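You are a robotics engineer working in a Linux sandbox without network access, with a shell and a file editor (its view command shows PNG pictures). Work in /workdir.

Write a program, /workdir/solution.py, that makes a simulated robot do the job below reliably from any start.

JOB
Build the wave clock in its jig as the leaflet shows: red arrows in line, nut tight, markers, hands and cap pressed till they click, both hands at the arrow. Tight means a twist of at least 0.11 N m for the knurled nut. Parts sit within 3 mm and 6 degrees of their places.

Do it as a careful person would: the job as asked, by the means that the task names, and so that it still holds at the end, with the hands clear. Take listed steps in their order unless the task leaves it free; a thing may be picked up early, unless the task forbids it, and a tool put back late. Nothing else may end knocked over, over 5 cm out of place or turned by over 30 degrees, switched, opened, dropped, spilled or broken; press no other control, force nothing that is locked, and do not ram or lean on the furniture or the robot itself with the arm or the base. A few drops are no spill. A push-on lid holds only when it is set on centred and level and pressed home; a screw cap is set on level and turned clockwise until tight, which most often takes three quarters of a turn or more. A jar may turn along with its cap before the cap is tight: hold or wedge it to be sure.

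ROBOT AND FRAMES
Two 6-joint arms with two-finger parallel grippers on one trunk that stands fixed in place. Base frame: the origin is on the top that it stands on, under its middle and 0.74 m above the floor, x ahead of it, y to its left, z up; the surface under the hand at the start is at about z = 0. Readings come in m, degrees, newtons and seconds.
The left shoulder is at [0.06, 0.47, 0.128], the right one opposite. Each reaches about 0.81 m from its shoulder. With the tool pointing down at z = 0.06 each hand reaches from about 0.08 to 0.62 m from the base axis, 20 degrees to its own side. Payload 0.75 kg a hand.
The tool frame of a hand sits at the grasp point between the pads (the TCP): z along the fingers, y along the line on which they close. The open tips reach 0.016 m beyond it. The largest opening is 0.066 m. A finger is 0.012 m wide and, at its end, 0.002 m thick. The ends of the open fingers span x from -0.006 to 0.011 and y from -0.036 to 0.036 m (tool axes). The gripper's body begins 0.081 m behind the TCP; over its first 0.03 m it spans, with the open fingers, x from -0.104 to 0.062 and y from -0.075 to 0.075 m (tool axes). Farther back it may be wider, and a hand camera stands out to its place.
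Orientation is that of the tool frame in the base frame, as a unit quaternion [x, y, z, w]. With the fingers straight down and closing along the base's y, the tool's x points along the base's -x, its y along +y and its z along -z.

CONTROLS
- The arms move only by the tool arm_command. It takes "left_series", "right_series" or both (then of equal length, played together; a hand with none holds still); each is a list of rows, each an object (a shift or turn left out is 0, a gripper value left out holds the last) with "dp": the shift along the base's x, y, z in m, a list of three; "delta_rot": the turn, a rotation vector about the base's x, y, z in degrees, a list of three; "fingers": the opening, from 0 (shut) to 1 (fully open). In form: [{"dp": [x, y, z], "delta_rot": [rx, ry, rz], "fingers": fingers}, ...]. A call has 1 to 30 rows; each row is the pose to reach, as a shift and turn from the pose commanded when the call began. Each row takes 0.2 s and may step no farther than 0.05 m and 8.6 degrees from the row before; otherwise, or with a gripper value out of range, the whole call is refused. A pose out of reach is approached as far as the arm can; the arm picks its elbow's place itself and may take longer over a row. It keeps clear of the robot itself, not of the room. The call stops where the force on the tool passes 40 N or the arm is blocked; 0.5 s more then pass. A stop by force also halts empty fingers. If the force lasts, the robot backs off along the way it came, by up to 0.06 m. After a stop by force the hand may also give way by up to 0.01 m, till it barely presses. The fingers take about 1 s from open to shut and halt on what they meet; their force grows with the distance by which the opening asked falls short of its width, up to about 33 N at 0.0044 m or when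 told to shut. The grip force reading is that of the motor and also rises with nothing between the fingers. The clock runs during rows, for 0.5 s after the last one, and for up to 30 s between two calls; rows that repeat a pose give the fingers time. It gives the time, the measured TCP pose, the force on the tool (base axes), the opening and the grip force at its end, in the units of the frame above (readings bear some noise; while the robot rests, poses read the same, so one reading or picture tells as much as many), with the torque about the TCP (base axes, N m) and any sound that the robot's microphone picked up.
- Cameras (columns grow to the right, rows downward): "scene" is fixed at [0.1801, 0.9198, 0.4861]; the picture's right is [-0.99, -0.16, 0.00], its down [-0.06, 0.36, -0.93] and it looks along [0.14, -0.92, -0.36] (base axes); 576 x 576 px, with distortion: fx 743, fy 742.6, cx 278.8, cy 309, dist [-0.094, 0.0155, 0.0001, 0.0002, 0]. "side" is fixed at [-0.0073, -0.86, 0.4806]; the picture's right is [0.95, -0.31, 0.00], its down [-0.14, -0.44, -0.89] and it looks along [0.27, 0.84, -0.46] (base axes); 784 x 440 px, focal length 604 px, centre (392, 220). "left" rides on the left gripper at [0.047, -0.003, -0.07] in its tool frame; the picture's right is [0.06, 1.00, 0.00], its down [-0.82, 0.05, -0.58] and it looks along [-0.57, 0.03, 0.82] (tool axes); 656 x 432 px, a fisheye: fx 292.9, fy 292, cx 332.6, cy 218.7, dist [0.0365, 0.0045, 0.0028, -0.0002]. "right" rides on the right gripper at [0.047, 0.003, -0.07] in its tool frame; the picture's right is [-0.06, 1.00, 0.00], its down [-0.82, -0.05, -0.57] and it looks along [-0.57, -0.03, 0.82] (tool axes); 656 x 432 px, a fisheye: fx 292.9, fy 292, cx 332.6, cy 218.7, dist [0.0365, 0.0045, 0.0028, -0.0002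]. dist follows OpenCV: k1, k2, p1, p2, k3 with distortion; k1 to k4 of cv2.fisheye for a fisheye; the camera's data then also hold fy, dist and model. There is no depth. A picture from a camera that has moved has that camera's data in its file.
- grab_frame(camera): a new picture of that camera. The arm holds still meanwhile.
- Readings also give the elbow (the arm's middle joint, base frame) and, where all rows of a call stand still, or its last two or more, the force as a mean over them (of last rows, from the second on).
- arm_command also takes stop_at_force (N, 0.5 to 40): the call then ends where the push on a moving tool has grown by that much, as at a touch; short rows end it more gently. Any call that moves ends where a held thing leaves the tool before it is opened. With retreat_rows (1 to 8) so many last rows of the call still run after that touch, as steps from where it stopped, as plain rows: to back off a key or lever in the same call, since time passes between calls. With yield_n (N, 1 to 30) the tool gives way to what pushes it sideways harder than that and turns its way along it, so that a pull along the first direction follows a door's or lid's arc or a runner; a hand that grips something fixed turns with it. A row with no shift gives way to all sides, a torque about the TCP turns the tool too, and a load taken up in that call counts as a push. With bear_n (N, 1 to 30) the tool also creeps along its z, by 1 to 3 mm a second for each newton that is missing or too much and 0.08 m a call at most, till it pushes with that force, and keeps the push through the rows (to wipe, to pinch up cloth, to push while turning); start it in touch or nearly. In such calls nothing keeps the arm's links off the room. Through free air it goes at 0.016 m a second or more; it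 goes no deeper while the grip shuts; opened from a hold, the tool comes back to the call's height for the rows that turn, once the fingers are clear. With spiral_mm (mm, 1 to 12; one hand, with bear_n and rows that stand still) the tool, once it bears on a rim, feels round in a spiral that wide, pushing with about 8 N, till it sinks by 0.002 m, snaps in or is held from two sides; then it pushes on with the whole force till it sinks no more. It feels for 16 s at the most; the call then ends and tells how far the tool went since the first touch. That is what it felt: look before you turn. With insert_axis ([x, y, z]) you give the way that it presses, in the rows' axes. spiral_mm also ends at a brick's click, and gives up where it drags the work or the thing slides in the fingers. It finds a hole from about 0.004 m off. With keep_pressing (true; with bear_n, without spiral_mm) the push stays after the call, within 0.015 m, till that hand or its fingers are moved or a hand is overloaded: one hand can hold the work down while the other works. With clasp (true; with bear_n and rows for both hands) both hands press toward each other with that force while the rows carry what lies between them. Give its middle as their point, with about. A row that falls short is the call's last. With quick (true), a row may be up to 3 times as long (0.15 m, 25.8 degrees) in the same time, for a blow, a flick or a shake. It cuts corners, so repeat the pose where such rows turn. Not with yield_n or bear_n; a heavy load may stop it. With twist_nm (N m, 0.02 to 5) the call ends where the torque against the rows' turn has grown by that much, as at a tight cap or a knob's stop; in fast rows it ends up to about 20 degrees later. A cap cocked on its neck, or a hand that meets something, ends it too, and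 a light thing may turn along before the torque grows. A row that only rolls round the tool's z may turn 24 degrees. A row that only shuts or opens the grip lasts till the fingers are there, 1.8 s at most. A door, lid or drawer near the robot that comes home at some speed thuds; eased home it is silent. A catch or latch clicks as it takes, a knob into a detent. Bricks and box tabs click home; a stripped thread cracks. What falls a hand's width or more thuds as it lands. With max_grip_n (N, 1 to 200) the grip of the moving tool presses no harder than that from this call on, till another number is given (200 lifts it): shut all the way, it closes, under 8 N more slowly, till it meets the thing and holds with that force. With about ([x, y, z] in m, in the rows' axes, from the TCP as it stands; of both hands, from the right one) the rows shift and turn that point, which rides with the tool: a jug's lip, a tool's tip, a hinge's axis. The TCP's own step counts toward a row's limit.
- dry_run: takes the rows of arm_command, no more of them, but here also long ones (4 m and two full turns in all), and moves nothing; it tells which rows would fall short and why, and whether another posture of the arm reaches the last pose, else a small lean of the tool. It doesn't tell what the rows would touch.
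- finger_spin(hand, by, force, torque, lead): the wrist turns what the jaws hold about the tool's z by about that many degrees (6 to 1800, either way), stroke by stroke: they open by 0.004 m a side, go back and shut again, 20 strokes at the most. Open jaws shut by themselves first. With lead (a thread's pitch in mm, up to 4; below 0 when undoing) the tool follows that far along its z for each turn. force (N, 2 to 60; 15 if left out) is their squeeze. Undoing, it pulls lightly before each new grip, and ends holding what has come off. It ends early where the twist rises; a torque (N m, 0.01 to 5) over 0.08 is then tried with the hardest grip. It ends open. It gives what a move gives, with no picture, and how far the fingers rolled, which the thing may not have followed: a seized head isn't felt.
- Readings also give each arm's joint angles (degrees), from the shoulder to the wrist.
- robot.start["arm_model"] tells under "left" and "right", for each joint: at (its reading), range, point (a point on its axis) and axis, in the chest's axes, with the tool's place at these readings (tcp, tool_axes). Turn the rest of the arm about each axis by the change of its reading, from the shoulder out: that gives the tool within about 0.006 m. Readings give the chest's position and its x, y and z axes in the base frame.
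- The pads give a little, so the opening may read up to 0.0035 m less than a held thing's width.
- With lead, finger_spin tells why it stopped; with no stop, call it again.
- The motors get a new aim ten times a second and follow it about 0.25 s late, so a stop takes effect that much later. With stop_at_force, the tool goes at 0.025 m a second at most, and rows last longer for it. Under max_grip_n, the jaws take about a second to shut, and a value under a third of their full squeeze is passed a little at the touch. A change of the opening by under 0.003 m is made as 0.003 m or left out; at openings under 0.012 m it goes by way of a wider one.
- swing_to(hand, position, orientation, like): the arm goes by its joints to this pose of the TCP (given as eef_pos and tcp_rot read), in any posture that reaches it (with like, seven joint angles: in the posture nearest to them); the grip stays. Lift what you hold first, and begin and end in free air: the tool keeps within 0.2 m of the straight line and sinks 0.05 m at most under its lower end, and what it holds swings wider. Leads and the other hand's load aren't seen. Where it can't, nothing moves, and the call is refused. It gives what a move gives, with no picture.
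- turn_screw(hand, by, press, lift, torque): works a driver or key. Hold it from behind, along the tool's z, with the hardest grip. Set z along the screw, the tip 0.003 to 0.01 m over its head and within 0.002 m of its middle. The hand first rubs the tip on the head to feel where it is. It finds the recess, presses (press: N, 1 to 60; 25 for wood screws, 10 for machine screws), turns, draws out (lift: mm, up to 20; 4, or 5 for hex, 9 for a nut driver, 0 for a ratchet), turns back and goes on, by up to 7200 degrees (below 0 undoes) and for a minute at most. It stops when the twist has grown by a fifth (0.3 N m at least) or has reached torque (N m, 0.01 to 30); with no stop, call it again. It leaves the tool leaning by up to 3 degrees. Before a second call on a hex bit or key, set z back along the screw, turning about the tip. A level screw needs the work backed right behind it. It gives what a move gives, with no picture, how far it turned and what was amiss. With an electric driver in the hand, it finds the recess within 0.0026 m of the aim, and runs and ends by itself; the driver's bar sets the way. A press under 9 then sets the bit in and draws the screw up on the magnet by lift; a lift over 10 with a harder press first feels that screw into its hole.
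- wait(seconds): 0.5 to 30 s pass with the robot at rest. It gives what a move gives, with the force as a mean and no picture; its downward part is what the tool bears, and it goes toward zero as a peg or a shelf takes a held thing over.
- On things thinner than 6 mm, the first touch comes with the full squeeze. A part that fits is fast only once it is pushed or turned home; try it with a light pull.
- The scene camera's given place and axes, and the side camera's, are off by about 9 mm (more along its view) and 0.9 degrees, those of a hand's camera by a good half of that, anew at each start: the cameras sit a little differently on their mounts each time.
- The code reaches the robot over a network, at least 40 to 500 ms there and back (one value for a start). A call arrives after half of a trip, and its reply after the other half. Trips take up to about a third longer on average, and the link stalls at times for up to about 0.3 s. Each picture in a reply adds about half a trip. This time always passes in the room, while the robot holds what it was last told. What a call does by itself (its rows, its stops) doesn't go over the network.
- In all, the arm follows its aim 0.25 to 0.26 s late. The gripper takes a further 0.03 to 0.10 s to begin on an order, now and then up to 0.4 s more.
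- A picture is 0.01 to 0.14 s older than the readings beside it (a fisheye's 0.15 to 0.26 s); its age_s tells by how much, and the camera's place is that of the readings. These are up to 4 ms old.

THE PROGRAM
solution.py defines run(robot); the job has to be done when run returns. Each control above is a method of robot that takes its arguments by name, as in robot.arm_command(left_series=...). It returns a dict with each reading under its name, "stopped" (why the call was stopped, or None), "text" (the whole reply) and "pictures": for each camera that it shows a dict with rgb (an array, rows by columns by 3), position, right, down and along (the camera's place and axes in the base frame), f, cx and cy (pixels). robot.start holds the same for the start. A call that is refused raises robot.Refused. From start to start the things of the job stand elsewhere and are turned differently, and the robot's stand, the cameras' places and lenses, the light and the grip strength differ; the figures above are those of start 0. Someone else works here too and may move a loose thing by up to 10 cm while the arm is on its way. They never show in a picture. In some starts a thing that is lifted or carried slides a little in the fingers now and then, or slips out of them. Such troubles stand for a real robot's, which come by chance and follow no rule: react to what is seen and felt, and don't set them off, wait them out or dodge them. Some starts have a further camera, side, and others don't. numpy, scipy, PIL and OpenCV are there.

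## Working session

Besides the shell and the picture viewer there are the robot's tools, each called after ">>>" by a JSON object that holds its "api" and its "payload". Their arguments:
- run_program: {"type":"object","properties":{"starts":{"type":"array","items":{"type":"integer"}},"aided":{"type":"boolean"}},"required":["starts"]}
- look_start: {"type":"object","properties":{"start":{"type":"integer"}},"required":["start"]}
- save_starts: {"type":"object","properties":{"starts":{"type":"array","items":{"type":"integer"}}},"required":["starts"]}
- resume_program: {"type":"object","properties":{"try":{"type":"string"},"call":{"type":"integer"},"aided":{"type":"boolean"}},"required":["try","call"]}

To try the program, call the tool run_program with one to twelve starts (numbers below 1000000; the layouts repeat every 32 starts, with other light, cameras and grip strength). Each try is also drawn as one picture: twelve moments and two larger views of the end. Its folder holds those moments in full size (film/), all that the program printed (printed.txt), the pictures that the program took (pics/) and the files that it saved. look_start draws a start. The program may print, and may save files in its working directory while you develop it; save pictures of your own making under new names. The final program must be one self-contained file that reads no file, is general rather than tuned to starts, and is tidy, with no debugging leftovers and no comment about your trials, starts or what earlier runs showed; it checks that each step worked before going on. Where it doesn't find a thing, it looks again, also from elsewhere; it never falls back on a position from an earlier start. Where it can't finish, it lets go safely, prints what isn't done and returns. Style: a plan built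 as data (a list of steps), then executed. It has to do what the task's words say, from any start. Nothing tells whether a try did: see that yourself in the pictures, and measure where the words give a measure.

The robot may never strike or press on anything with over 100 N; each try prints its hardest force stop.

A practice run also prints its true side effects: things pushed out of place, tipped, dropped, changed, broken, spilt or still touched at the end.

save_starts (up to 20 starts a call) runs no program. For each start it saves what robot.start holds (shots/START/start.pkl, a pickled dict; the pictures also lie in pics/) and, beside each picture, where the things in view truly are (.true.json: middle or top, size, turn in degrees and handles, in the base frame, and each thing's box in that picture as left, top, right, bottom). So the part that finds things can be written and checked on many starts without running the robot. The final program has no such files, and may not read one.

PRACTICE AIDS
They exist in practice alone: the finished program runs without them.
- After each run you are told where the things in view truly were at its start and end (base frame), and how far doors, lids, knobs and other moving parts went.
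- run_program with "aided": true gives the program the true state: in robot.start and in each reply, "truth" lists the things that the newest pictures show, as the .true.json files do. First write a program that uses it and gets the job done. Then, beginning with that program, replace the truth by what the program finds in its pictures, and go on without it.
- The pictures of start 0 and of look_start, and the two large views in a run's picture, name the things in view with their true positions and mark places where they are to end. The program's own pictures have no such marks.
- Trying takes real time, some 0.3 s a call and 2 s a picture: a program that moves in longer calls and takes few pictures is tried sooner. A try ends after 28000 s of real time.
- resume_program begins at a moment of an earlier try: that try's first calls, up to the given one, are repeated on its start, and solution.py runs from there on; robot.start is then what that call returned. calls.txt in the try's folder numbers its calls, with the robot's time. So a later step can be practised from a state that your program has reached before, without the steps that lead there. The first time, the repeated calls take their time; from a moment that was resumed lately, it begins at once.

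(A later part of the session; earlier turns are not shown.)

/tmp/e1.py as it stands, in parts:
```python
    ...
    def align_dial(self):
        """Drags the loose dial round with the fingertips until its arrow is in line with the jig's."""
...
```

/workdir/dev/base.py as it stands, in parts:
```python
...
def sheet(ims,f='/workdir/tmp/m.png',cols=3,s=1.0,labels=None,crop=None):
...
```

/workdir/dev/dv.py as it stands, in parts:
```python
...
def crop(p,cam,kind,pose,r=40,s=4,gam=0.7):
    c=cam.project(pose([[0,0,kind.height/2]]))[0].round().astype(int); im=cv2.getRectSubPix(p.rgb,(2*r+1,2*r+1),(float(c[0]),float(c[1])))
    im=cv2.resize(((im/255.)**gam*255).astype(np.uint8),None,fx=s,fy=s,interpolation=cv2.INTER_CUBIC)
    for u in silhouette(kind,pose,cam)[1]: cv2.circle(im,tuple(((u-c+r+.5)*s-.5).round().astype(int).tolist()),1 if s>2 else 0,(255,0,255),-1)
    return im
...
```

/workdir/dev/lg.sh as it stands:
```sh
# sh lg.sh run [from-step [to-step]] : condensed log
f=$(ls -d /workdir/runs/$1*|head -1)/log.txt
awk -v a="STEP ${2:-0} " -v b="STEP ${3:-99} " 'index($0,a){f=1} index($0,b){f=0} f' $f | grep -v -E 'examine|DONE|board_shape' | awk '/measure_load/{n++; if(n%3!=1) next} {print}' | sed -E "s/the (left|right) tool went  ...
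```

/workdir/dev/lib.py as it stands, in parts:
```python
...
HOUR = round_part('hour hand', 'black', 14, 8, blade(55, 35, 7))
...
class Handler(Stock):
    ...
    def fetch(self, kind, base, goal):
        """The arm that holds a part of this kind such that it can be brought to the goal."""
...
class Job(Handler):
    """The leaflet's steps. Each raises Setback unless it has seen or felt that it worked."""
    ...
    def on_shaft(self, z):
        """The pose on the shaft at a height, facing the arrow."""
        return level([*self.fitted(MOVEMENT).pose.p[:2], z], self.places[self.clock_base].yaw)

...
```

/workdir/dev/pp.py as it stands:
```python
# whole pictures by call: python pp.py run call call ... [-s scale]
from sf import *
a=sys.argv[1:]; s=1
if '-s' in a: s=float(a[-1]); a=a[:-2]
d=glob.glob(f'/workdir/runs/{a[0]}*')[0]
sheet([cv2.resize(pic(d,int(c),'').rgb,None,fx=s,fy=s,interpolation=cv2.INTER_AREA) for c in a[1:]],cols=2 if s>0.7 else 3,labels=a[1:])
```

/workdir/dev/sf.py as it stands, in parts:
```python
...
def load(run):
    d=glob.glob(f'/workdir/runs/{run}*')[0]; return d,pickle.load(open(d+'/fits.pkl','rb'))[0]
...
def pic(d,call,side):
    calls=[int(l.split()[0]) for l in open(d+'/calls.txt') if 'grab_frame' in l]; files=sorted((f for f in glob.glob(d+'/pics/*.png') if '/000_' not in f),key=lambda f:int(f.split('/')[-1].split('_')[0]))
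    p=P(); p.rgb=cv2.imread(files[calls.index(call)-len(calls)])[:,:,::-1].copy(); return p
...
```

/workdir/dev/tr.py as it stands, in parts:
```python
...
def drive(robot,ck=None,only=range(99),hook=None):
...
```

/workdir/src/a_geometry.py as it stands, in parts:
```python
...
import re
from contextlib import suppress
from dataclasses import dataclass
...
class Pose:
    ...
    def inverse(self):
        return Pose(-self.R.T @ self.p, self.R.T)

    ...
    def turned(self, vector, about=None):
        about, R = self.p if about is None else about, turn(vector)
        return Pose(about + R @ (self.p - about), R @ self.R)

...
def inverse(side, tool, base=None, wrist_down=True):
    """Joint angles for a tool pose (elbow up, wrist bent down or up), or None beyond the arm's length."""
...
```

```bash
cd /workdir; python3 /tmp/e1.py; sed -i 's/from contextlib import suppress/from contextlib import contextmanager, suppress/' src/a_geometry.py; sh build.sh; cat dev/p1.py; python3 dev/p1.py 2>&1 | grep -E "hand|cap|movement" | cut -c1-170 | head -30
cat > solution.py <<'E'
import sys; sys.path.insert(0,'/workdir/dev')
from tr import *
def hook(job):
    if os.getcwd().endswith('start6'):
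        def ffs(s,kind,z):
            g=s.on_shaft(z)
            if kind is HOUR: g=g.turned(Z*8)
            return s.fetch(kind,s.clock_base,s.places[s.clock_base].inverse()@g)
        Job.fetch_for_shaft=ffs
    if os.getcwd().endswith('start4'):
        tn,de=Job.tighten_nut,Job.dial_error
        def t(s):
            Job.tighten_nut=tn; Job.dial_error=lambda s:de(s)-6
            try: s.align_dial()
            finally: Job.dial_error=de
            tn(s)
        Job.tighten_nut=t
def run(robot): drive(robot,hook=hook)
E
```

```text
from dv import *
import tr,sys
for run in ('019_start28','019_start6','019_start19','019_start4'):
    b,T,F=load_bench(run); b.__class__=Job; P=b.shots+b.scenes(); b.take_stock(P)
    def show(part,base,goals,final=True):
        t=time.time(); r=b.plan_move(part,base,goals,final); s=f'{part.kind.name:15s} tilt{part.pose.tilt:4.0f} {base} {time.time()-t:.1f}s '
        if not r: print(s,'NONE'); return
        arm,tool,l=r; g=b.places[base]@l.goal@l.held.inverse()
        print(s,f'{arm.side} lean {180-tool.tilt:.0f}/{180-g.tilt:.0f} depth {1000*(TIP-l.held(Z*part.kind.height/2)[2]):.1f} to tilt {l.goal.tilt:.0f} q {arm.joints(tool).round()[2:]} {arm.joints(g).round()[2:]}'); return r
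    print(run,'jig dist',norm((b.places['jig'].p-SHOULDER['right'])[:2]).round(3),{k.name:b.missing(k) for k in KIT if b.missing(k)})
    m=b.loose(MOVEMENT)[0]; m.pose=b.places['jig']@level(Z*.03); m.fitted=True
    show(b.loose(RUBBER)[0],'jig',spun(RUBBER,level(Z*.052)))
    for p in b.loose():
        for k in range(3):
          if p.pose.tilt>10:
            for base,goals in b.staging_goals(p):
                r=show(p,base,goals,False)
                if r: p.pose=b.places[base]@r[2].goal; break
    b.places['dial']=b.on_shaft(FACE)
    for k,z in ((BRASS,.006),(NUT,.007),(HOUR,.010),(MINUTE,.018),(CAP,.026)): show(b.loose(k)[0],'dial',spun(k,level(Z*z)))
    if run[-2:]=='t4':
        p=b.loose(BRASS)[0]; p.pose=level([0.3,-0.36,0])
        if not show(p,'dial',spun(BRASS,level(Z*.006))):
            for base,goals in b.staging_goals(p):
                r=show(p,base,goals,False)
                if r: p.pose=b.places[base]@r[2].goal; break
            show(p,'dial',spun(BRASS,level(Z*.006)))
hour hand       tilt   0 dial 3.4s  right lean 10/10 depth 1.5 to tilt 0 q [ 87. -11.  64.  76.] [61. -5. 75. 29.]
minute hand     tilt   0 dial 1.3s  right lean 10/10 depth 0.5 to tilt 0 q [74. -7. 65. 40.] [ 60.   3.  77. -20.]
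red cap         tilt   0 dial 1.0s  right lean 5/5 depth 2.5 to tilt 0 q [110.  -0.  53.  -3.] [51.  0. 86. -3.]
hour hand       tilt   0 dial 1.6s  right lean 20/20 depth 6.0 to tilt 0 q [ 79. -15.  80. -53.] [  45.  -17.   81. -114.]
minute hand     tilt   0 dial 1.6s  right lean 15/15 depth 1.5 to tilt 0 q [ 68. -14.  74.  92.] [52. -3. 73. 15.]
red cap         tilt   0 dial 0.5s  right lean 15/15 depth 1.5 to tilt 0 q [95.  3. 45. -8.] [51.  2. 73. -3.]
hour hand       tilt   0 dial 1.1s  right lean 20/20 depth 0.5 to tilt 0 q [107. -27.  46.  77.] [53.  1. 62. -8.]
minute hand     tilt   0 dial 1.5s  right lean 20/20 depth 0.5 to tilt 0 q [ 80. -24.  59.  81.] [52.  1. 64. -8.]
red cap         tilt   0 dial 0.5s  right lean 20/20 depth 0.5 to tilt 0 q [134.  27.  40. -96.] [50.  1. 65. -8.]
hour hand       tilt   0 dial 1.4s  right lean 15/15 depth 1.5 to tilt 0 q [ 71. -13.  59.  51.] [54. -5. 68. 20.]
minute hand     tilt   0 dial 1.3s  right lean 15/15 depth 1.5 to tilt 0 q [ 65. -15.  65.  65.] [53. -5. 69. 20.]
red cap         tilt   0 dial 0.8s  right lean 15/15 depth 1.5 to tilt 0 q [121.  15.  36. -51.] [53. -1. 70.  2.]
```

>>> {"api": "run_program", "payload": {"starts": [6,28,19,4]}}

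```text
start 6: the program ran to its end; ended at 1266 s after 504 calls; force stops 0; side effects: none; picture: runs/033_start6/film.png
truly, at the start (base frame, m): clock movement middle [0.287, -0.346, 0.027], turned -15.0 degrees; poured clock dial middle [0.279, 0.329, 0.043], turned -115.0 degrees; rubber washer middle [0.41, -0.145, 0.018], turned -90.0 degrees; brass washer middle [0.41, -0.205, 0.017], turned -90.0 degrees; knurled nut middle [0.41, -0.265, 0.019], turned -90.0 degrees; large hour marker middle [0.163, -0.083, 0.008], turned 75.0 degrees; large hour marker middle [0.252, -0.17, 0.014], turned -90.0 degrees; large hour marker middle [0.102, -0.148, 0.008], turned -138.0 degrees; large hour marker middle [0.166, -0.303, 0.008], turned -93.0 degrees; small hour marker middle [0.384, -0.087, 0.008], turned -11.0 degrees; small hour marker middle [0.292, -0.17, 0.014], turned -90.0 degrees; small hour marker middle [0.292, -0.21, 0.014], turned -90.0 degrees; small hour marker middle [0.292, -0.25, 0.014], turned -90.0 degrees; small hour marker middle [0.37, -0.133, 0.006], turned 96.0 degrees; small hour marker middle [0.332, -0.17, 0.014], turned -90.0 degrees; small hour marker middle [0.332, -0.21, 0.014], turned -90.0 degrees
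truly, at the end (base frame, m): clock movement middle [0.361, 0.05, 0.057], turned -89.0 degrees; poured clock dial middle [0.35, 0.05, 0.052], turned -89.0 degrees; rubber washer middle [0.35, 0.049, 0.048], turned -55.0 degrees; brass washer middle [0.35, 0.05, 0.056], turned -43.0 degrees; knurled nut middle [0.35, 0.05, 0.059], turned -58.0 degrees; large hour marker middle [0.351, -0.046, 0.057], turned 46.0 degrees; large hour marker middle [0.446, 0.051, 0.057], turned -53.0 degrees; large hour marker middle [0.254, 0.049, 0.057], turned -152.0 degrees; large hour marker middle [0.069, -0.016, 0.008], turned -62.0 degrees; small hour marker middle [0.384, -0.087, 0.008], turned -11.0 degrees; small hour marker middle [0.292, -0.17, 0.014], turned -90.0 degrees; small hour marker middle [0.292, -0.21, 0.014], turned -90.0 degrees; small hour marker middle [0.291, -0.249, 0.014], turned -90.0 degrees; small hour marker middle [0.37, -0.133, 0.006], turned 96.0 degrees; small hour marker middle [0.332, -0.17, 0.014], turned -90.0 degrees; small hour marker middle [0.332, -0.21, 0.014], turned -90.0 degrees
#474 Setback: the large marker is no longer where it was seen.
#494 Setback: the large marker lies where no hand can take it.
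#498 Setback: the large marker lies where no hand can take it.
#502 Setback: the large marker lies where no hand can take it.
gave up at 19 marker at 9 in its hole

start 28: the program ran to its end; ended at 2433 s after 1076 calls; force stops 1, the hardest at 40 N; side effects: none; picture: runs/033_start28/film.png
truly, at the start (base frame, m): clock movement middle [0.306, -0.412, 0.027], turned 58.0 degrees; poured clock dial middle [0.154, 0.251, 0.043], turned -122.0 degrees; rubber washer middle [0.411, -0.143, 0.018], turned -82.0 degrees; brass washer middle [0.419, -0.203, 0.017], turned -82.0 degrees; knurled nut middle [0.427, -0.262, 0.019], turned -82.0 degrees; large hour marker middle [0.149, -0.064, 0.008], turned -65.0 degrees; large hour marker middle [0.032, -0.079, 0.008], turned 33.0 degrees; large hour marker middle [0.141, -0.225, 0.008], turned -110.0 degrees; large hour marker middle [0.159, -0.281, 0.014], turned -101.0 degrees; small hour marker middle [0.333, 0.03, 0.014], turned 70.0 degrees; small hour marker middle [0.123, -0.021, 0.008], turned -53.0 degrees; small hour marker middle [0.206, -0.25, 0.014], turned -101.0 degrees; small hour marker middle [0.199, -0.289, 0.014], turned -101.0 degrees; small hour marker middle [0.303, -0.114, 0.008], turned 105.0 degrees; small hour marker middle [0.297, -0.213, 0.006], turned 77.0 degrees; small hour marker middle [0.245, -0.257, 0.014], turned -101.0 degrees
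truly, at the end (base frame, m): clock movement middle [0.26, 0.051, 0.057], turned -90.0 degrees; poured clock dial middle [0.25, 0.051, 0.052], turned -89.0 degrees; rubber washer middle [0.25, 0.05, 0.048], turned -47.0 degrees; brass washer middle [0.25, 0.051, 0.056], turned -35.0 degrees; knurled nut middle [0.249, 0.051, 0.059], turned -43.0 degrees; large hour marker middle [0.346, 0.052, 0.057], turned -19.0 degrees; large hour marker middle [0.154, 0.05, 0.057], turned -55.0 degrees; large hour marker middle [0.251, -0.045, 0.057], turned 157.0 degrees; large hour marker middle [0.249, 0.147, 0.057], turned -115.0 degrees; small hour marker middle [0.298, -0.032, 0.057], turned -31.0 degrees; small hour marker middle [0.202, -0.033, 0.057], turned -22.0 degrees; small hour marker middle [0.167, 0.002, 0.057], turned -84.0 degrees; small hour marker middle [0.297, 0.134, 0.057], turned -129.0 degrees; small hour marker middle [0.333, 0.003, 0.057], turned 105.0 degrees; small hour marker middle [0.166, 0.098, 0.057], turned -50.0 degrees; small hour marker middle [0.201, 0.133, 0.057], turned -113.0 degrees
#377 Setback: the nut is not down on its washer.
#467 Setback: the large marker is no longer where it was seen.
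#620 Setback: the small marker is no longer where it was seen.
#835 Setback: the hour hand has not gone in.
#870 Setback: the hour hand has not gone in.
#946 Setback: no hour hand was found.
#1074 Setback: no hour hand was found.
gave up at 37 hour hand on the shaft

start 19: the program ran to its end; ended at 2407 s after 1103 calls; force stops 0; side effects: none; picture: runs/033_start19/film.png
truly, at the start (base frame, m): clock movement middle [0.107, -0.285, 0.027], turned 15.0 degrees; poured clock dial middle [0.265, 0.336, 0.043], turned -105.0 degrees; rubber washer middle [0.36, -0.095, 0.018], turned -90.0 degrees; brass washer middle [0.36, -0.155, 0.017], turned -90.0 degrees; knurled nut middle [0.36, -0.215, 0.019], turned -90.0 degrees; large hour marker middle [0.14, 0.0, 0.008], turned 6.0 degrees; large hour marker middle [0.145, -0.071, 0.008], turned -95.0 degrees; large hour marker middle [0.103, -0.152, 0.008], turned -80.0 degrees; large hour marker middle [0.281, -0.296, 0.008], turned -24.0 degrees; small hour marker middle [0.242, -0.08, 0.014], turned -90.0 degrees; small hour marker middle [0.242, -0.12, 0.014], turned -90.0 degrees; small hour marker middle [0.242, -0.16, 0.014], turned -90.0 degrees; small hour marker middle [0.242, -0.2, 0.014], turned -90.0 degrees; small hour marker middle [0.327, -0.068, 0.008], turned -134.0 degrees; small hour marker middle [0.282, -0.12, 0.014], turned -90.0 degrees; small hour marker middle [0.282, -0.16, 0.014], turned -90.0 degrees
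truly, at the end (base frame, m): clock movement middle [0.311, 0.1, 0.057], turned -91.0 degrees; poured clock dial middle [0.3, 0.1, 0.052], turned -91.0 degrees; rubber washer middle [0.3, 0.099, 0.048], turned -43.0 degrees; brass washer middle [0.3, 0.1, 0.056], turned -44.0 degrees; knurled nut middle [0.3, 0.1, 0.059], turned 12.0 degrees; large hour marker middle [0.396, 0.098, 0.057], turned 35.0 degrees; large hour marker middle [0.299, 0.004, 0.057], turned -111.0 degrees; large hour marker middle [0.204, 0.102, 0.057], turned -125.0 degrees; large hour marker middle [0.302, 0.196, 0.057], turned 51.0 degrees; small hour marker middle [0.347, 0.016, 0.057], turned -92.0 degrees; small hour marker middle [0.251, 0.018, 0.057], turned -79.0 degrees; small hour marker middle [0.218, 0.15, 0.057], turned -120.0 degrees; small hour marker middle [0.35, 0.183, 0.057], turned -32.0 degrees; small hour marker middle [0.383, 0.051, 0.057], turned -50.0 degrees; small hour marker middle [0.216, 0.054, 0.057], turned -76.0 degrees; small hour marker middle [0.254, 0.184, 0.057], turned -31.0 degrees
#488 Setback: the large marker has not gone in.
#943 Setback: the hour hand does not point at the arrow.
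#995 Setback: the hour hand does not point at the arrow.
#1048 Setback: the hour hand does not point at the arrow.
#1099 Setback: the hour hand does not point at the arrow.
gave up at 38 hour hand clicked, at the arrow

start 4: the program ran to its end; ended at 1349 s after 682 calls; force stops 0; side effects: none; picture: runs/033_start4/film.png
truly, at the start (base frame, m): clock movement middle [0.288, -0.407, 0.027], turned -147.0 degrees; poured clock dial middle [0.288, 0.282, 0.043], turned -117.0 degrees; rubber washer middle [0.473, -0.167, 0.018], turned -62.0 degrees; brass washer middle [0.501, -0.22, 0.017], turned -62.0 degrees; knurled nut middle [0.529, -0.273, 0.019], turned -62.0 degrees; large hour marker middle [0.244, -0.066, 0.008], turned -68.0 degrees; large hour marker middle [0.312, -0.174, 0.014], turned -87.0 degrees; large hour marker middle [0.287, -0.216, 0.008], turned -51.0 degrees; large hour marker middle [0.251, -0.135, 0.008], turned 177.0 degrees; small hour marker middle [0.223, 0.006, 0.008], turned 115.0 degrees; small hour marker middle [0.338, -0.097, 0.006], turned -176.0 degrees; small hour marker middle [0.354, -0.212, 0.014], turned -87.0 degrees; small hour marker middle [0.356, -0.252, 0.014], turned -87.0 degrees; small hour marker middle [0.39, -0.13, 0.014], turned -87.0 degrees; small hour marker middle [0.392, -0.17, 0.014], turned -87.0 degrees; small hour marker middle [0.394, -0.21, 0.014], turned -87.0 degrees
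truly, at the end (base frame, m): clock movement middle [0.36, 0.05, 0.057], turned -90.0 degrees; poured clock dial middle [0.349, 0.049, 0.052], turned -89.0 degrees; rubber washer middle [0.349, 0.049, 0.048], turned -46.0 degrees; brass washer middle [0.349, 0.049, 0.056], turned -31.0 degrees; knurled nut middle [0.349, 0.05, 0.064], turned -32.0 degrees; large hour marker middle [0.244, -0.066, 0.008], turned -68.0 degrees; large hour marker middle [0.312, -0.174, 0.014], turned -87.0 degrees; large hour marker middle [0.287, -0.216, 0.008], turned -51.0 degrees; large hour marker middle [0.251, -0.135, 0.008], turned 177.0 degrees; small hour marker middle [0.352, -0.172, 0.014], turned 90.0 degrees; small hour marker middle [0.338, -0.097, 0.006], turned -176.0 degrees; small hour marker middle [0.354, -0.212, 0.014], turned -87.0 degrees; small hour marker middle [0.356, -0.252, 0.014], turned -87.0 degrees; small hour marker middle [0.39, -0.13, 0.014], turned -87.0 degrees; small hour marker middle [0.392, -0.17, 0.014], turned -87.0 degrees; small hour marker middle [0.394, -0.21, 0.014], turned -87.0 degrees
#383 Setback: the dial cannot be turned into line.
#481 Setback: the dial cannot be turned into line.
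#579 Setback: the dial cannot be turned into line.
#680 Setback: the dial cannot be turned into line.
gave up at 12 nut tight
```

```bash
cd /workdir; W=150 sh dev/lg.sh 033_start4 12 13 | head -50; echo; for r in 6 28 19; do sh dev/lg.sh 033_start$r 12 13 | grep -E "refit" | sed -E 's/.*sup ([0-9.]+).*yaw([-0-9.]+).*/\2(\1)/' | tr '\n' ' '; echo; done; W=150 sh dev/lg.sh 033_start28 12 13 | grep -v refit
```

```text
#279 STEP 12 nut tight
#283 push8 at [286.1 9.5 56.0] F [1.3 1.5 9. ]
#284 push8 at [286.0 9.6 56.0] F [ 3.1 6.8 11.5]
#285 push8 at [286.0 9.5 56.1] F [ 3.6 9.3 11.2]
#286 push8 at [286.0 9.6 56.0] F [ 4. 11.7 9.9]
#287 push8 at [286.0 8.5 56.3] F [ 4.5 11.2 9.2]
#288 push8 at [285.9 8.0 56.2] F [2.7 9.7 9. ]
#289 push8 at [285.8 6.0 56.0] F [ 3.5 11.2 10.1]
#290 push8 at [285.8 4.8 56.2] F [ 3.2 11.8 11.2]
#291 push8 at [286.2 3.9 56.2] F [ 3.1 12.2 10.3]
#292 push8 at [286.4 2.7 56.0] F [ 2.6 11.6 9.7]
#293 push8 at [286.8 1.2 56.1] F [ 2.3 11.3 10.1]
#294 push0 at [286.8 0.1 57.2] F [-2.4 -7.9 -2.3]
#299 fit refit dial_shape d [-0.2 -0.7 0.4] [-0. -0.1 0.1] sup 0.93/300 -> [350.6 51.2 55.4] yaw0.2 tilt0.1
#304 push8 at [288.3 7.0 56.0] F [1.6 3.1 8.4]
#305 push8 at [288.3 7.0 56.0] F [ 3.4 8.8 10.9]
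#306 push8 at [288.3 7.0 56.1] F [ 3.1 11.9 10.1]
#307 push8 at [288.3 7.0 56.0] F [ 3.2 12. 10. ]
#308 push8 at [288.0 6.0 56.2] F [ 4.8 12.2 9.9]
#309 push8 at [288.1 5.5 56.2] F [ 2.6 12.1 10.6]
#310 push8 at [288.1 3.9 56.2] F [ 2.5 12.5 9.9]
#311 push8 at [288.1 1.9 56.0] F [ 3.3 11.6 10.8]
#312 push8 at [288.3 0.9 56.1] F [ 2.4 11.6 10.8]
#313 push8 at [288.4 0.0 56.2] F [ 2.2 10.8 9.7]
#314 push8 at [288.7 -0.9 56.1] F [ 1.9 11.1 10.8]
#315 push0 at [288.9 -2.0 57.1] F [-1.7 -6. -0.6]
#320 fit refit dial_shape d [-0.0 0.0 0.4] [-0. -0.1 0.1] sup 0.92/296 -> [350.6 51.2 55.4] yaw0.3 tilt0.1
#326 push8 at [288.4 6.6 55.9] F [2.2 6.1 8. ]
#327 push8 at [288.4 6.5 55.9] F [ 4. 7.3 11.4]
#328 push8 at [288.4 6.6 56.0] F [ 3. 10. 11.4]
#329 push8 at [288.2 6.1 56.0] F [2.3 7.8 8.7]
#330 push8 at [288.1 5.7 56.1] F [ 3.5 11.2 9.1]
#331 push8 at [288.0 5.4 56.0] F [ 3.4 10.7 9.4]
#332 push8 at [288.1 3.6 55.8] F [ 2.7 11.2 10.5]
#333 push8 at [288.3 2.4 56.3] F [ 2.9 11.2 9.1]
#334 push8 at [288.3 -0.1 55.9] F [ 3.1 11.5 9.8]
#335 push8 at [288.7 -1.4 56.0] F [ 3. 11.1 9.8]
#336 push0 at [288.8 -1.6 56.0] F [1.5 2.5 0.7]
#341 fit refit dial_shape d [-0.0 -0.2 0.5] [-0. -0.1 0. ] sup 0.94/300 -> [350.5 51.0 55.5] yaw0.3 tilt0.1
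#348 push8 at [287.9 7.6 56.0] F [1.9 4.7 7.6]
#349 push8 at [287.9 7.6 56.1] F [ 3.8 9. 10.3]
#350 push8 at [287.9 7.5 56.1] F [ 3.8 12.2 9.7]
#351 push8 at [287.9 6.7 56.2] F [ 4.7 11.7 10.4]
#352 push8 at [287.8 5.2 56.0] F [4.3 9.9 8.2]
#353 push8 at [287.6 3.9 56.0] F [ 3.5 10.5 10. ]
#354 push8 at [287.8 2.9 56.0] F [ 3.4 12.1 9.6]
#355 push8 at [287.8 2.7 56.0] F [ 2.7 12. 9.7]
#356 push8 at [288.2 1.0 56.2] F [ 2.6 12. 9.9]
#357 push8 at [288.3 -0.4 56.0] F [1.7 8.8 9.1]
#358 push0 at [288.3 -2.3 56.3] F [-1.2 -3.6 -0.3]

-0.0(0.91) 0.0(0.90) -0.0(0.90) -0.0(0.89) -0.1(0.92) -0.2(0.91) -0.3(0.90) -0.3(0.91) -0.3(0.90) -0.3(0.91) -0.3(0.87) -0.3(0.79) -0.2(0.92) -0.9(0.91) 
0.4(0.86) 0.4(0.87) 0.3(0.87) 0.3(0.86) 0.2(0.87) 0.2(0.88) 0.2(0.90) 0.2(0.88) 0.3(0.88) 0.5(0.89) 0.5(0.85) 0.4(0.90) -0.6(0.89) -0.6(0.78) -0.6(0.85) -0.6(0.89) 
0.1(0.90) 0.1(0.95) 0.1(0.94) -0.0(0.91) 0.1(0.92) 0.1(0.93) 0.2(0.93) 0.2(0.93) 0.1(0.93) 0.1(0.92) 0.1(0.92) 0.2(0.93) -1.1(0.89) 
#276 STEP 12 nut tight
#281 see knurled nut d [1.2 2.4 -1.1] [254.9 51.0 60.9] yaw0.5 tilt0.4 sup 0.78/95 dial [254.9 51.3 55.0] yaw0.4 tilt0.0 jig yaw 0.3
#365 NOTE left the torque grew by the amount asked ['stopped in row 16 (left hand): the torque grew by the amount asked; the commanded pose is now the
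#371 nut_holds True 0.23
#377 see knurled nut d [1.2 1.2 4.9] [255.5 51.2 61.9] yaw0.4 tilt0.4 sup 0.62/80 dial [255.8 50.7 55.0] yaw-0.6 tilt0.0 jig yaw 0.3
#377 PRINT Setback: the nut is not down on its washer.
#377 RECOVER
#381 see knurled nut d [0.5 0.6 -1.4] [255.6 50.3 55.6] yaw-0.6 tilt0.2 sup 0.76/93 dial [255.9 50.3 55.0] yaw-0.6 tilt0.0 jig yaw 0.3
#390 NOTE left the torque grew by the amount asked ['stopped in row 2 (left hand): the torque grew by the amount asked; the commanded pose is now the 
#393 nut_holds True 0.24
#399 see knurled nut d [0.6 0.9 -0.8] [255.4 50.6 56.2] yaw-0.6 tilt0.1 sup 0.76/93 dial [255.6 50.7 55.0] yaw-0.6 tilt0.0 jig yaw 0.3
```

```bash
cd /workdir; W=165 sh dev/lg.sh 033_start28 37 38 | head -70
```

```text
#797 STEP 37 hour hand on the shaft
#801 plan_move hour hand [482.7 -249.9 16.4] yaw-81.9 tilt0.5 right lean 10/10 depth 4.5 to dial [254.5 50.1 65.2] yaw0.7 tilt0.0 q [ 32. 35. 78. -11. 76. -59.] [ 73
#803 fit take hour hand d [0.3 -0.1 0.0] [-0. -0. 0.6] sup 0.51/93 -> [483.1 -250.0 16.4] yaw-81.3 tilt0.5
#809 take w 0.0129
#811 fit measure_load hour hand d [0.6 -0.5 1.8] [-0. -0.8 0.6] sup 0.54/79 -> [0.6 -0.5 1.8]
#811 fit refit dial_shape d [2.8 -1.2 0.3] [-0. -0. -0.] sup 0.51/19 -> [258.0 49.8 55.3] yaw0.7 tilt0.0
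#811 fit refit dial_shape d [2.8 -1.2 0.3] [-0. -0. -0.] sup 0.51/19 -> [258.0 49.8 55.3] yaw3.7 tilt0.0
#811 fit refit dial_shape d [2.8 -1.2 0.3] [-0. -0. -0.] sup 0.51/19 -> [258.0 49.8 55.3] yaw-2.3 tilt0.0
#811 fit refit dial_shape d [2.8 -1.2 0.3] [-0. -0. -0.] sup 0.51/19 -> [258.0 49.8 55.3] yaw6.7 tilt0.0
#811 fit refit dial_shape d [2.8 -1.2 0.3] [-0. -0. -0.] sup 0.51/19 -> [258.0 49.8 55.3] yaw-5.3 tilt0.0
#811 fit refit dial_shape d [2.8 -1.2 0.3] [-0. -0. -0.] sup 0.51/19 -> [258.0 49.8 55.3] yaw9.7 tilt0.0
#811 fit refit dial_shape d [2.8 -1.2 0.3] [-0. -0. -0.] sup 0.51/19 -> [258.0 49.8 55.3] yaw-8.3 tilt0.0
#823 down [0.7 -1.0 5.0] [-0. 0. -0.2] F [-2.6 -7.9 -3.7] w 0.0129
#824 push4 [0.8 -0.8 4.0] [ 0.1 -0. -0.1] F [ 0.4 -2.6 1. ] w 0.0129
#825 push12 [0.9 -1.0 4.1] [ 0.2 -0.1 -0.1] F [ 0.3 2.8 16.5] w 0.0129
#826 push20 [0.8 -1.0 3.9] [ 0.2 -0.1 -0.1] F [-2.8 -9.4 19.3] w 0.0129
#827 push26 [0.6 -0.8 -1.7] [-0.1 0. -0.1] F [-1.1 -7.5 21.1] w 0.0129
#828 push3 [0.3 -0.5 -2.0] [-0.1 0.1 -0.1] F [ 0.5 -2. 1.5] w 0.0126
#828 let_go [254.8 49.5 63.2] yaw0.5 tilt0.1 miss [0.3 -0.5 -2.0]
#835 fit refit dial_shape d [-0.4 -1.6 0.8] [ 0. -0. -0.] sup 0.77/103 -> [254.8 49.4 55.8] yaw0.7 tilt0.0
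#835 see hour hand d [0.4 0.1 7.0] [254.9 50.2 72.2] yaw-10.8 tilt1.2 sup 0.59/138 dial [254.8 49.4 55.0] yaw0.7 tilt0.0 jig yaw 0.3
#835 PRINT Setback: the hour hand has not gone in.
#835 RECOVER
#839 plan_move hour hand [255.2 50.1 72.1] yaw-10.1 tilt1.3 left lean 9/10 depth 3.5 to dial [254.1 48.5 65.2] yaw0.7 tilt0.0 q [ 70. 23. 86. -11. 69. 78.] [ 71. 24.
#842 fit take hour hand d [0.5 0.4 -0.0] [0. 0. 0.6] sup 0.40/49 -> [255.6 50.5 72.1] yaw-9.4 tilt1.3
#846 take w 0.0129
#848 fit measure_load hour hand d [0.2 0.1 0.1] [-0. 0.4 0. ] sup 0.39/22 -> [0.2 0.1 0.1]
#848 fit refit dial_shape d [0.1 1.3 0.7] [ 0. -0. 0.] sup 0.81/35 -> [254.9 50.7 55.7] yaw0.7 tilt0.0
#859 down [-1.1 -2.6 12.2] [-0.9 -0.4 -0.1] F [-3. 0. 20.] w 0.0122
#860 push4 [-1.1 -2.6 12.2] [-0.9 -0.4 -0.1] F [-2.9 1. 21.8] w 0.0122
#861 NOTE left it sank and bears again or is held from two sides ['went: [-0.0091 0.0064 -0.0165]' at [244.5 53.6 78.3] w 0.0122
#861 spiral [-10.3 3.8 -4.2] [0.6 0.2 0.3] F [-1.8 2.7 1.6] w 0.0122
#862 push12 [-10.3 3.9 -4.3] [0.3 0.2 0.2] F [ 1.4 -4.9 10. ] w 0.0122
#863 push3 [-10.4 3.8 -4.3] [0.1 0.1 0.2] F [ 0.9 -2.8 5.9] w 0.0122
#863 let_go [243.8 53.6 60.9] yaw0.9 tilt0.2 miss [-10.4 3.8 -4.3]
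#870 fit refit dial_shape d [0.3 0.7 0.6] [-0. 0. 0.] sup 0.69/97 -> [255.2 51.4 55.6] yaw0.7 tilt0.0
#870 see hour hand d [0.3 -0.6 -2.8] [254.5 49.1 62.4] yaw-12.2 tilt0.3 sup 0.37/76 dial [255.2 51.4 55.0] yaw0.7 tilt0.0 jig yaw 0.3
#870 PRINT Setback: the hour hand has not gone in.
#870 RECOVER
#946 survey {'hour hand': 1}
#946 PRINT Setback: no hour hand was found.
#946 RECOVER
#1010 survey {'hour hand': 1}
#1074 survey {'hour hand': 1}
#1074 PRINT Setback: no hour hand was found.
```

```bash
cd /workdir; cat dev/sf.py; python3 dev/pp.py 033_start28 811 848; W=165 sh dev/lg.sh 033_start28 4 9 | grep -E "jig_shape|shaft|watch|let_go" | tail -22
```

```text
# show fits: python sf.py run call[:who] ...
from dv import *
import sys,glob
def load(run):
    d=glob.glob(f'/workdir/runs/{run}*')[0]; return d,pickle.load(open(d+'/fits.pkl','rb'))[0]
class P: pass
def pic(d,call,side):
    calls=[int(l.split()[0]) for l in open(d+'/calls.txt') if 'grab_frame' in l]; files=sorted((f for f in glob.glob(d+'/pics/*.png') if '/000_' not in f),key=lambda f:int(f.split('/')[-1].split('_')[0]))
    p=P(); p.rgb=cv2.imread(files[calls.index(call)-len(calls)])[:,:,::-1].copy(); return p
def views(d,V,cal):
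    out=[]
    for c,side,cam,width in V:
        p=Picture.__new__(Picture); p.rgb=pic(d,c,side).rgb; p.side,p.width,p.cal,p.layers,p.lens,p.call=side,width,cal,{},cam,c; out.append((p,cam))
    return out
if __name__=='__main__':
  ims=[];lab=[]
  for spec in sys.argv[1:]:
    run,call,*who=spec.split(':'); d,F=load(run)
    S=[f for f in F if f[0]==int(call) and (not who or who[0] in f[1] or who[0] in getattr(f[2],'name',''))]
    n,w,what,f,V=max(S,key=lambda f:f[3].count or f[3].support) if len(who)<2 else S[int(who[1])]
    for c,side,cam,width in V:
        p=pic(d,c,side)
        if isinstance(what,Kind): im=crop(p,cam,what,f.pose,*((149,1) if what in POINTED else (49,3)))
        else:
            im=p.rgb
            for o,_ in what(f.pose.inverse()(cam.p)):
                for u in cam.project(f.pose(o.points)): cv2.circle(im,tuple(u.round().astype(int).tolist()),1,(255,0,255),-1)
            im=cv2.resize(im,(455,299),interpolation=cv2.INTER_AREA)
        ims.append(im); lab.append(f'{run} #{c} {w[:8]} {f.support:.2f}')
  sheet(ims,cols=4 if max(i.shape[1] for i in ims)<310 else 3,labels=lab)
#132 STEP 5 rubber washer on the shaft
#145 fit refit jig_shape d [-1.1 -0.6 0.0] [-0. -0. -0.3] sup 0.68/52 -> [255.2 49.6 -0.0] yaw0.3 tilt0.0
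#148 let_go [254.2 49.9 53.5] yaw75.1 tilt0.2 miss [0.6 0.8 1.5]
#186 let_go [227.5 -171.2 18.8] yaw64.1 tilt0.3 miss [-0.0 0.0 5.3]
#205 fit watch_dial dial_shape d [-2.5 -4.6 -2.1] [ 1.5 -0.4 -0.2] sup 0.92/108 -> [250.1 44.7 112.4] yaw-0.1 tilt8.2
#205 fit watch_dial dial_shape d [-0.0 -0.0 -0.0] [ 0. -0. -0.] sup 0.92/108 -> [250.1 44.7 112.4] yaw-0.1 tilt8.2
#207 fit watch_dial dial_shape d [0.0 0.0 0.4] [-0. -0.2 -0. ] sup 0.85/105 -> [252.5 48.1 97.4] yaw0.2 tilt6.7
#207 fit watch_dial dial_shape d [-0.0 0.0 0.0] [-0. -0. -0.] sup 0.85/105 -> [252.5 48.1 97.4] yaw0.2 tilt6.7
#209 fit watch_dial dial_shape d [-1.4 0.0 -0.9] [ 0.2 0.2 -0.2] sup 0.81/102 -> [252.5 48.6 97.0] yaw0.1 tilt6.6
#209 fit watch_dial dial_shape d [0.0 -0.0 -0.0] [ 0. 0. -0.] sup 0.81/102 -> [252.5 48.6 97.0] yaw0.1 tilt6.6
#211 fit watch_dial dial_shape d [0.9 -0.2 0.5] [-0.1 -0.1 0.1] sup 0.82/105 -> [254.4 48.6 98.6] yaw0.3 tilt6.3
#211 fit watch_dial dial_shape d [0.0 -0.0 0.0] [-0. 0. 0.] sup 0.82/105 -> [254.4 48.6 98.6] yaw0.3 tilt6.3
#213 fit watch_dial dial_shape d [0.4 0.1 0.5] [-0.1 -0.2 0.1] sup 0.83/115 -> [254.9 49.0 71.6] yaw0.5 tilt6.4
#213 fit watch_dial dial_shape d [-0.0 -0.0 0.0] [-0. -0. -0.] sup 0.83/115 -> [254.9 49.0 71.6] yaw0.5 tilt6.4
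#215 fit watch_dial dial_shape d [-0.1 0.0 0.1] [-0. -0. -0.] sup 0.83/114 -> [254.4 48.7 71.7] yaw0.5 tilt6.4
#215 fit watch_dial dial_shape d [-0.0 0.0 0.0] [-0. -0. -0.] sup 0.83/114 -> [254.4 48.7 71.7] yaw0.5 tilt6.4
#217 fit watch_dial dial_shape d [0.1 0.1 -0.1] [0. 0.1 0. ] sup 0.84/116 -> [254.5 48.8 71.7] yaw0.5 tilt6.5
#217 fit watch_dial dial_shape d [-0.0 -0.0 -0.0] [-0. 0. -0.] sup 0.84/116 -> [254.5 48.8 71.7] yaw0.5 tilt6.5
#219 fit watch_dial dial_shape d [-0.1 -0.1 -0.2] [-0.1 -0. -0. ] sup 0.83/113 -> [253.8 48.5 71.8] yaw0.4 tilt6.4
#219 fit watch_dial dial_shape d [-0.0 0.0 -0.0] [-0. -0. 0.] sup 0.83/113 -> [253.8 48.5 71.8] yaw0.4 tilt6.4
#227 fit watch_dial dial_shape d [0.7 0.9 0.7] [-0.1 -0. 0.2] sup 0.91/129 -> [254.3 50.0 55.7] yaw0.4 tilt0.1
#227 fit watch_dial dial_shape d [0.0 -0.0 0.0] [-0. 0. -0.] sup 0.91/129 -> [254.3 50.0 55.7] yaw0.4 tilt0.1
```

View /workdir/tmp/m.png

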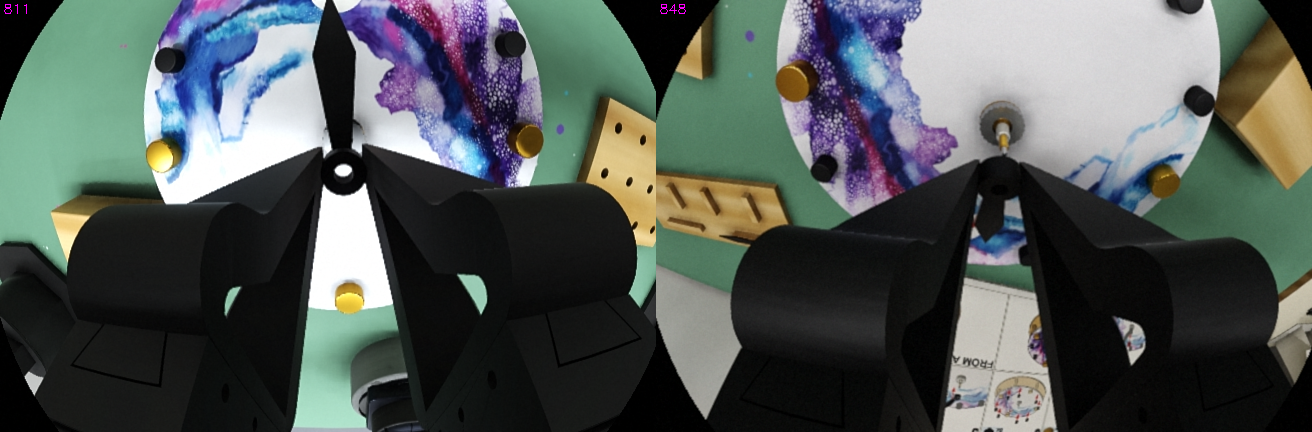

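```bash
cd /workdir; cat dev/dv.py | head -60; cat > /tmp/z.py <<'E'
import sys; sys.path.insert(0,'/workdir/dev')
from sf import *
d,F=load('033_start28'); ims=[]
for call in (811,848):
    S=[f for f in F if f[0]==call and f[1]=='measure_load']
    for n,w,what,f,V in S[:1]:
        c,side,cam,width=V[0]; p=pic(d,c,side); ims.append(crop(p,cam,what,f.pose,60,5))
S=[f for f in F if f[0]==835 and f[1]=='see']; n,w,what,f,V=max(S,key=lambda f:f[3].count)
for c,side,cam,width in V: ims.append(crop(pic(d,c,side),cam,what,f.pose,100,3))
sheet(ims,cols=2,labels=['']*4)
E
python3 /tmp/z.py
```

```text
from lib import *
import lib, pickle, json, time
from base import sheet, start
np.set_printoptions(precision=3,suppress=True,linewidth=190)
def truth(st): return json.load(open(f'/workdir/shots/{st}/pics/000_scene.true.json'))['things']
def draw_shape(p,cam,shape,pose,s=1):
    im=cv2.resize(p.rgb,None,fx=s,fy=s,interpolation=cv2.INTER_CUBIC)
    for o,_ in shown_sets(shape,pose,p,cam):
        for u in cam.project(pose(o.points)): cv2.circle(im,tuple(((u+.5)*s-.5).round().astype(int).tolist()),0,(255,0,0))
    e=shape_edges(shape,pose,p,cam,2)
    for u in e.pixels: cv2.circle(im,tuple(((u+.5)*s-.5).round().astype(int).tolist()),0,(0,255,255))
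    return im
def report(cal):
    for n,b in cal.blocks.items():
        if n in cal.homes: l=cal.landmark(n); print(n,(l.p*1000).round(1),round(l.yaw,2),cal.agreement(n,cal.pictures))
        else: print(n,cal.x[b].round(2))
def crop(p,cam,kind,pose,r=40,s=4,gam=0.7):
    c=cam.project(pose([[0,0,kind.height/2]]))[0].round().astype(int); im=cv2.getRectSubPix(p.rgb,(2*r+1,2*r+1),(float(c[0]),float(c[1])))
    im=cv2.resize(((im/255.)**gam*255).astype(np.uint8),None,fx=s,fy=s,interpolation=cv2.INTER_CUBIC)
    for u in silhouette(kind,pose,cam)[1]: cv2.circle(im,tuple(((u-c+r+.5)*s-.5).round().astype(int).tolist()),1 if s>2 else 0,(255,0,255),-1)
    return im
def load_bench(run):
    n,b=pickle.load(open(f'/workdir/runs/{run}/ck_cal.pkl','rb')); b.parts=[]
    if not hasattr(b,'places'):
        b.places={'table':Pose(),'leaflet':b.leaflet,**{n:b.cal.landmark(n) for n in b.cal.homes}}; b.shots=b.__dict__.pop('survey')
        for a in b.arms.values(): a.load=None
    st=int(run.split('start')[1])%32; T=truth(st)
    from hx import to_mine
    return b,T,to_mine(b.cal,T)

import copyreg
def kind_by(name): return next(v for v in vars(lib).values() if isinstance(v,Kind) and v.name==name)
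copyreg.pickle(Kind,lambda k:(kind_by,(k.name,)))
```

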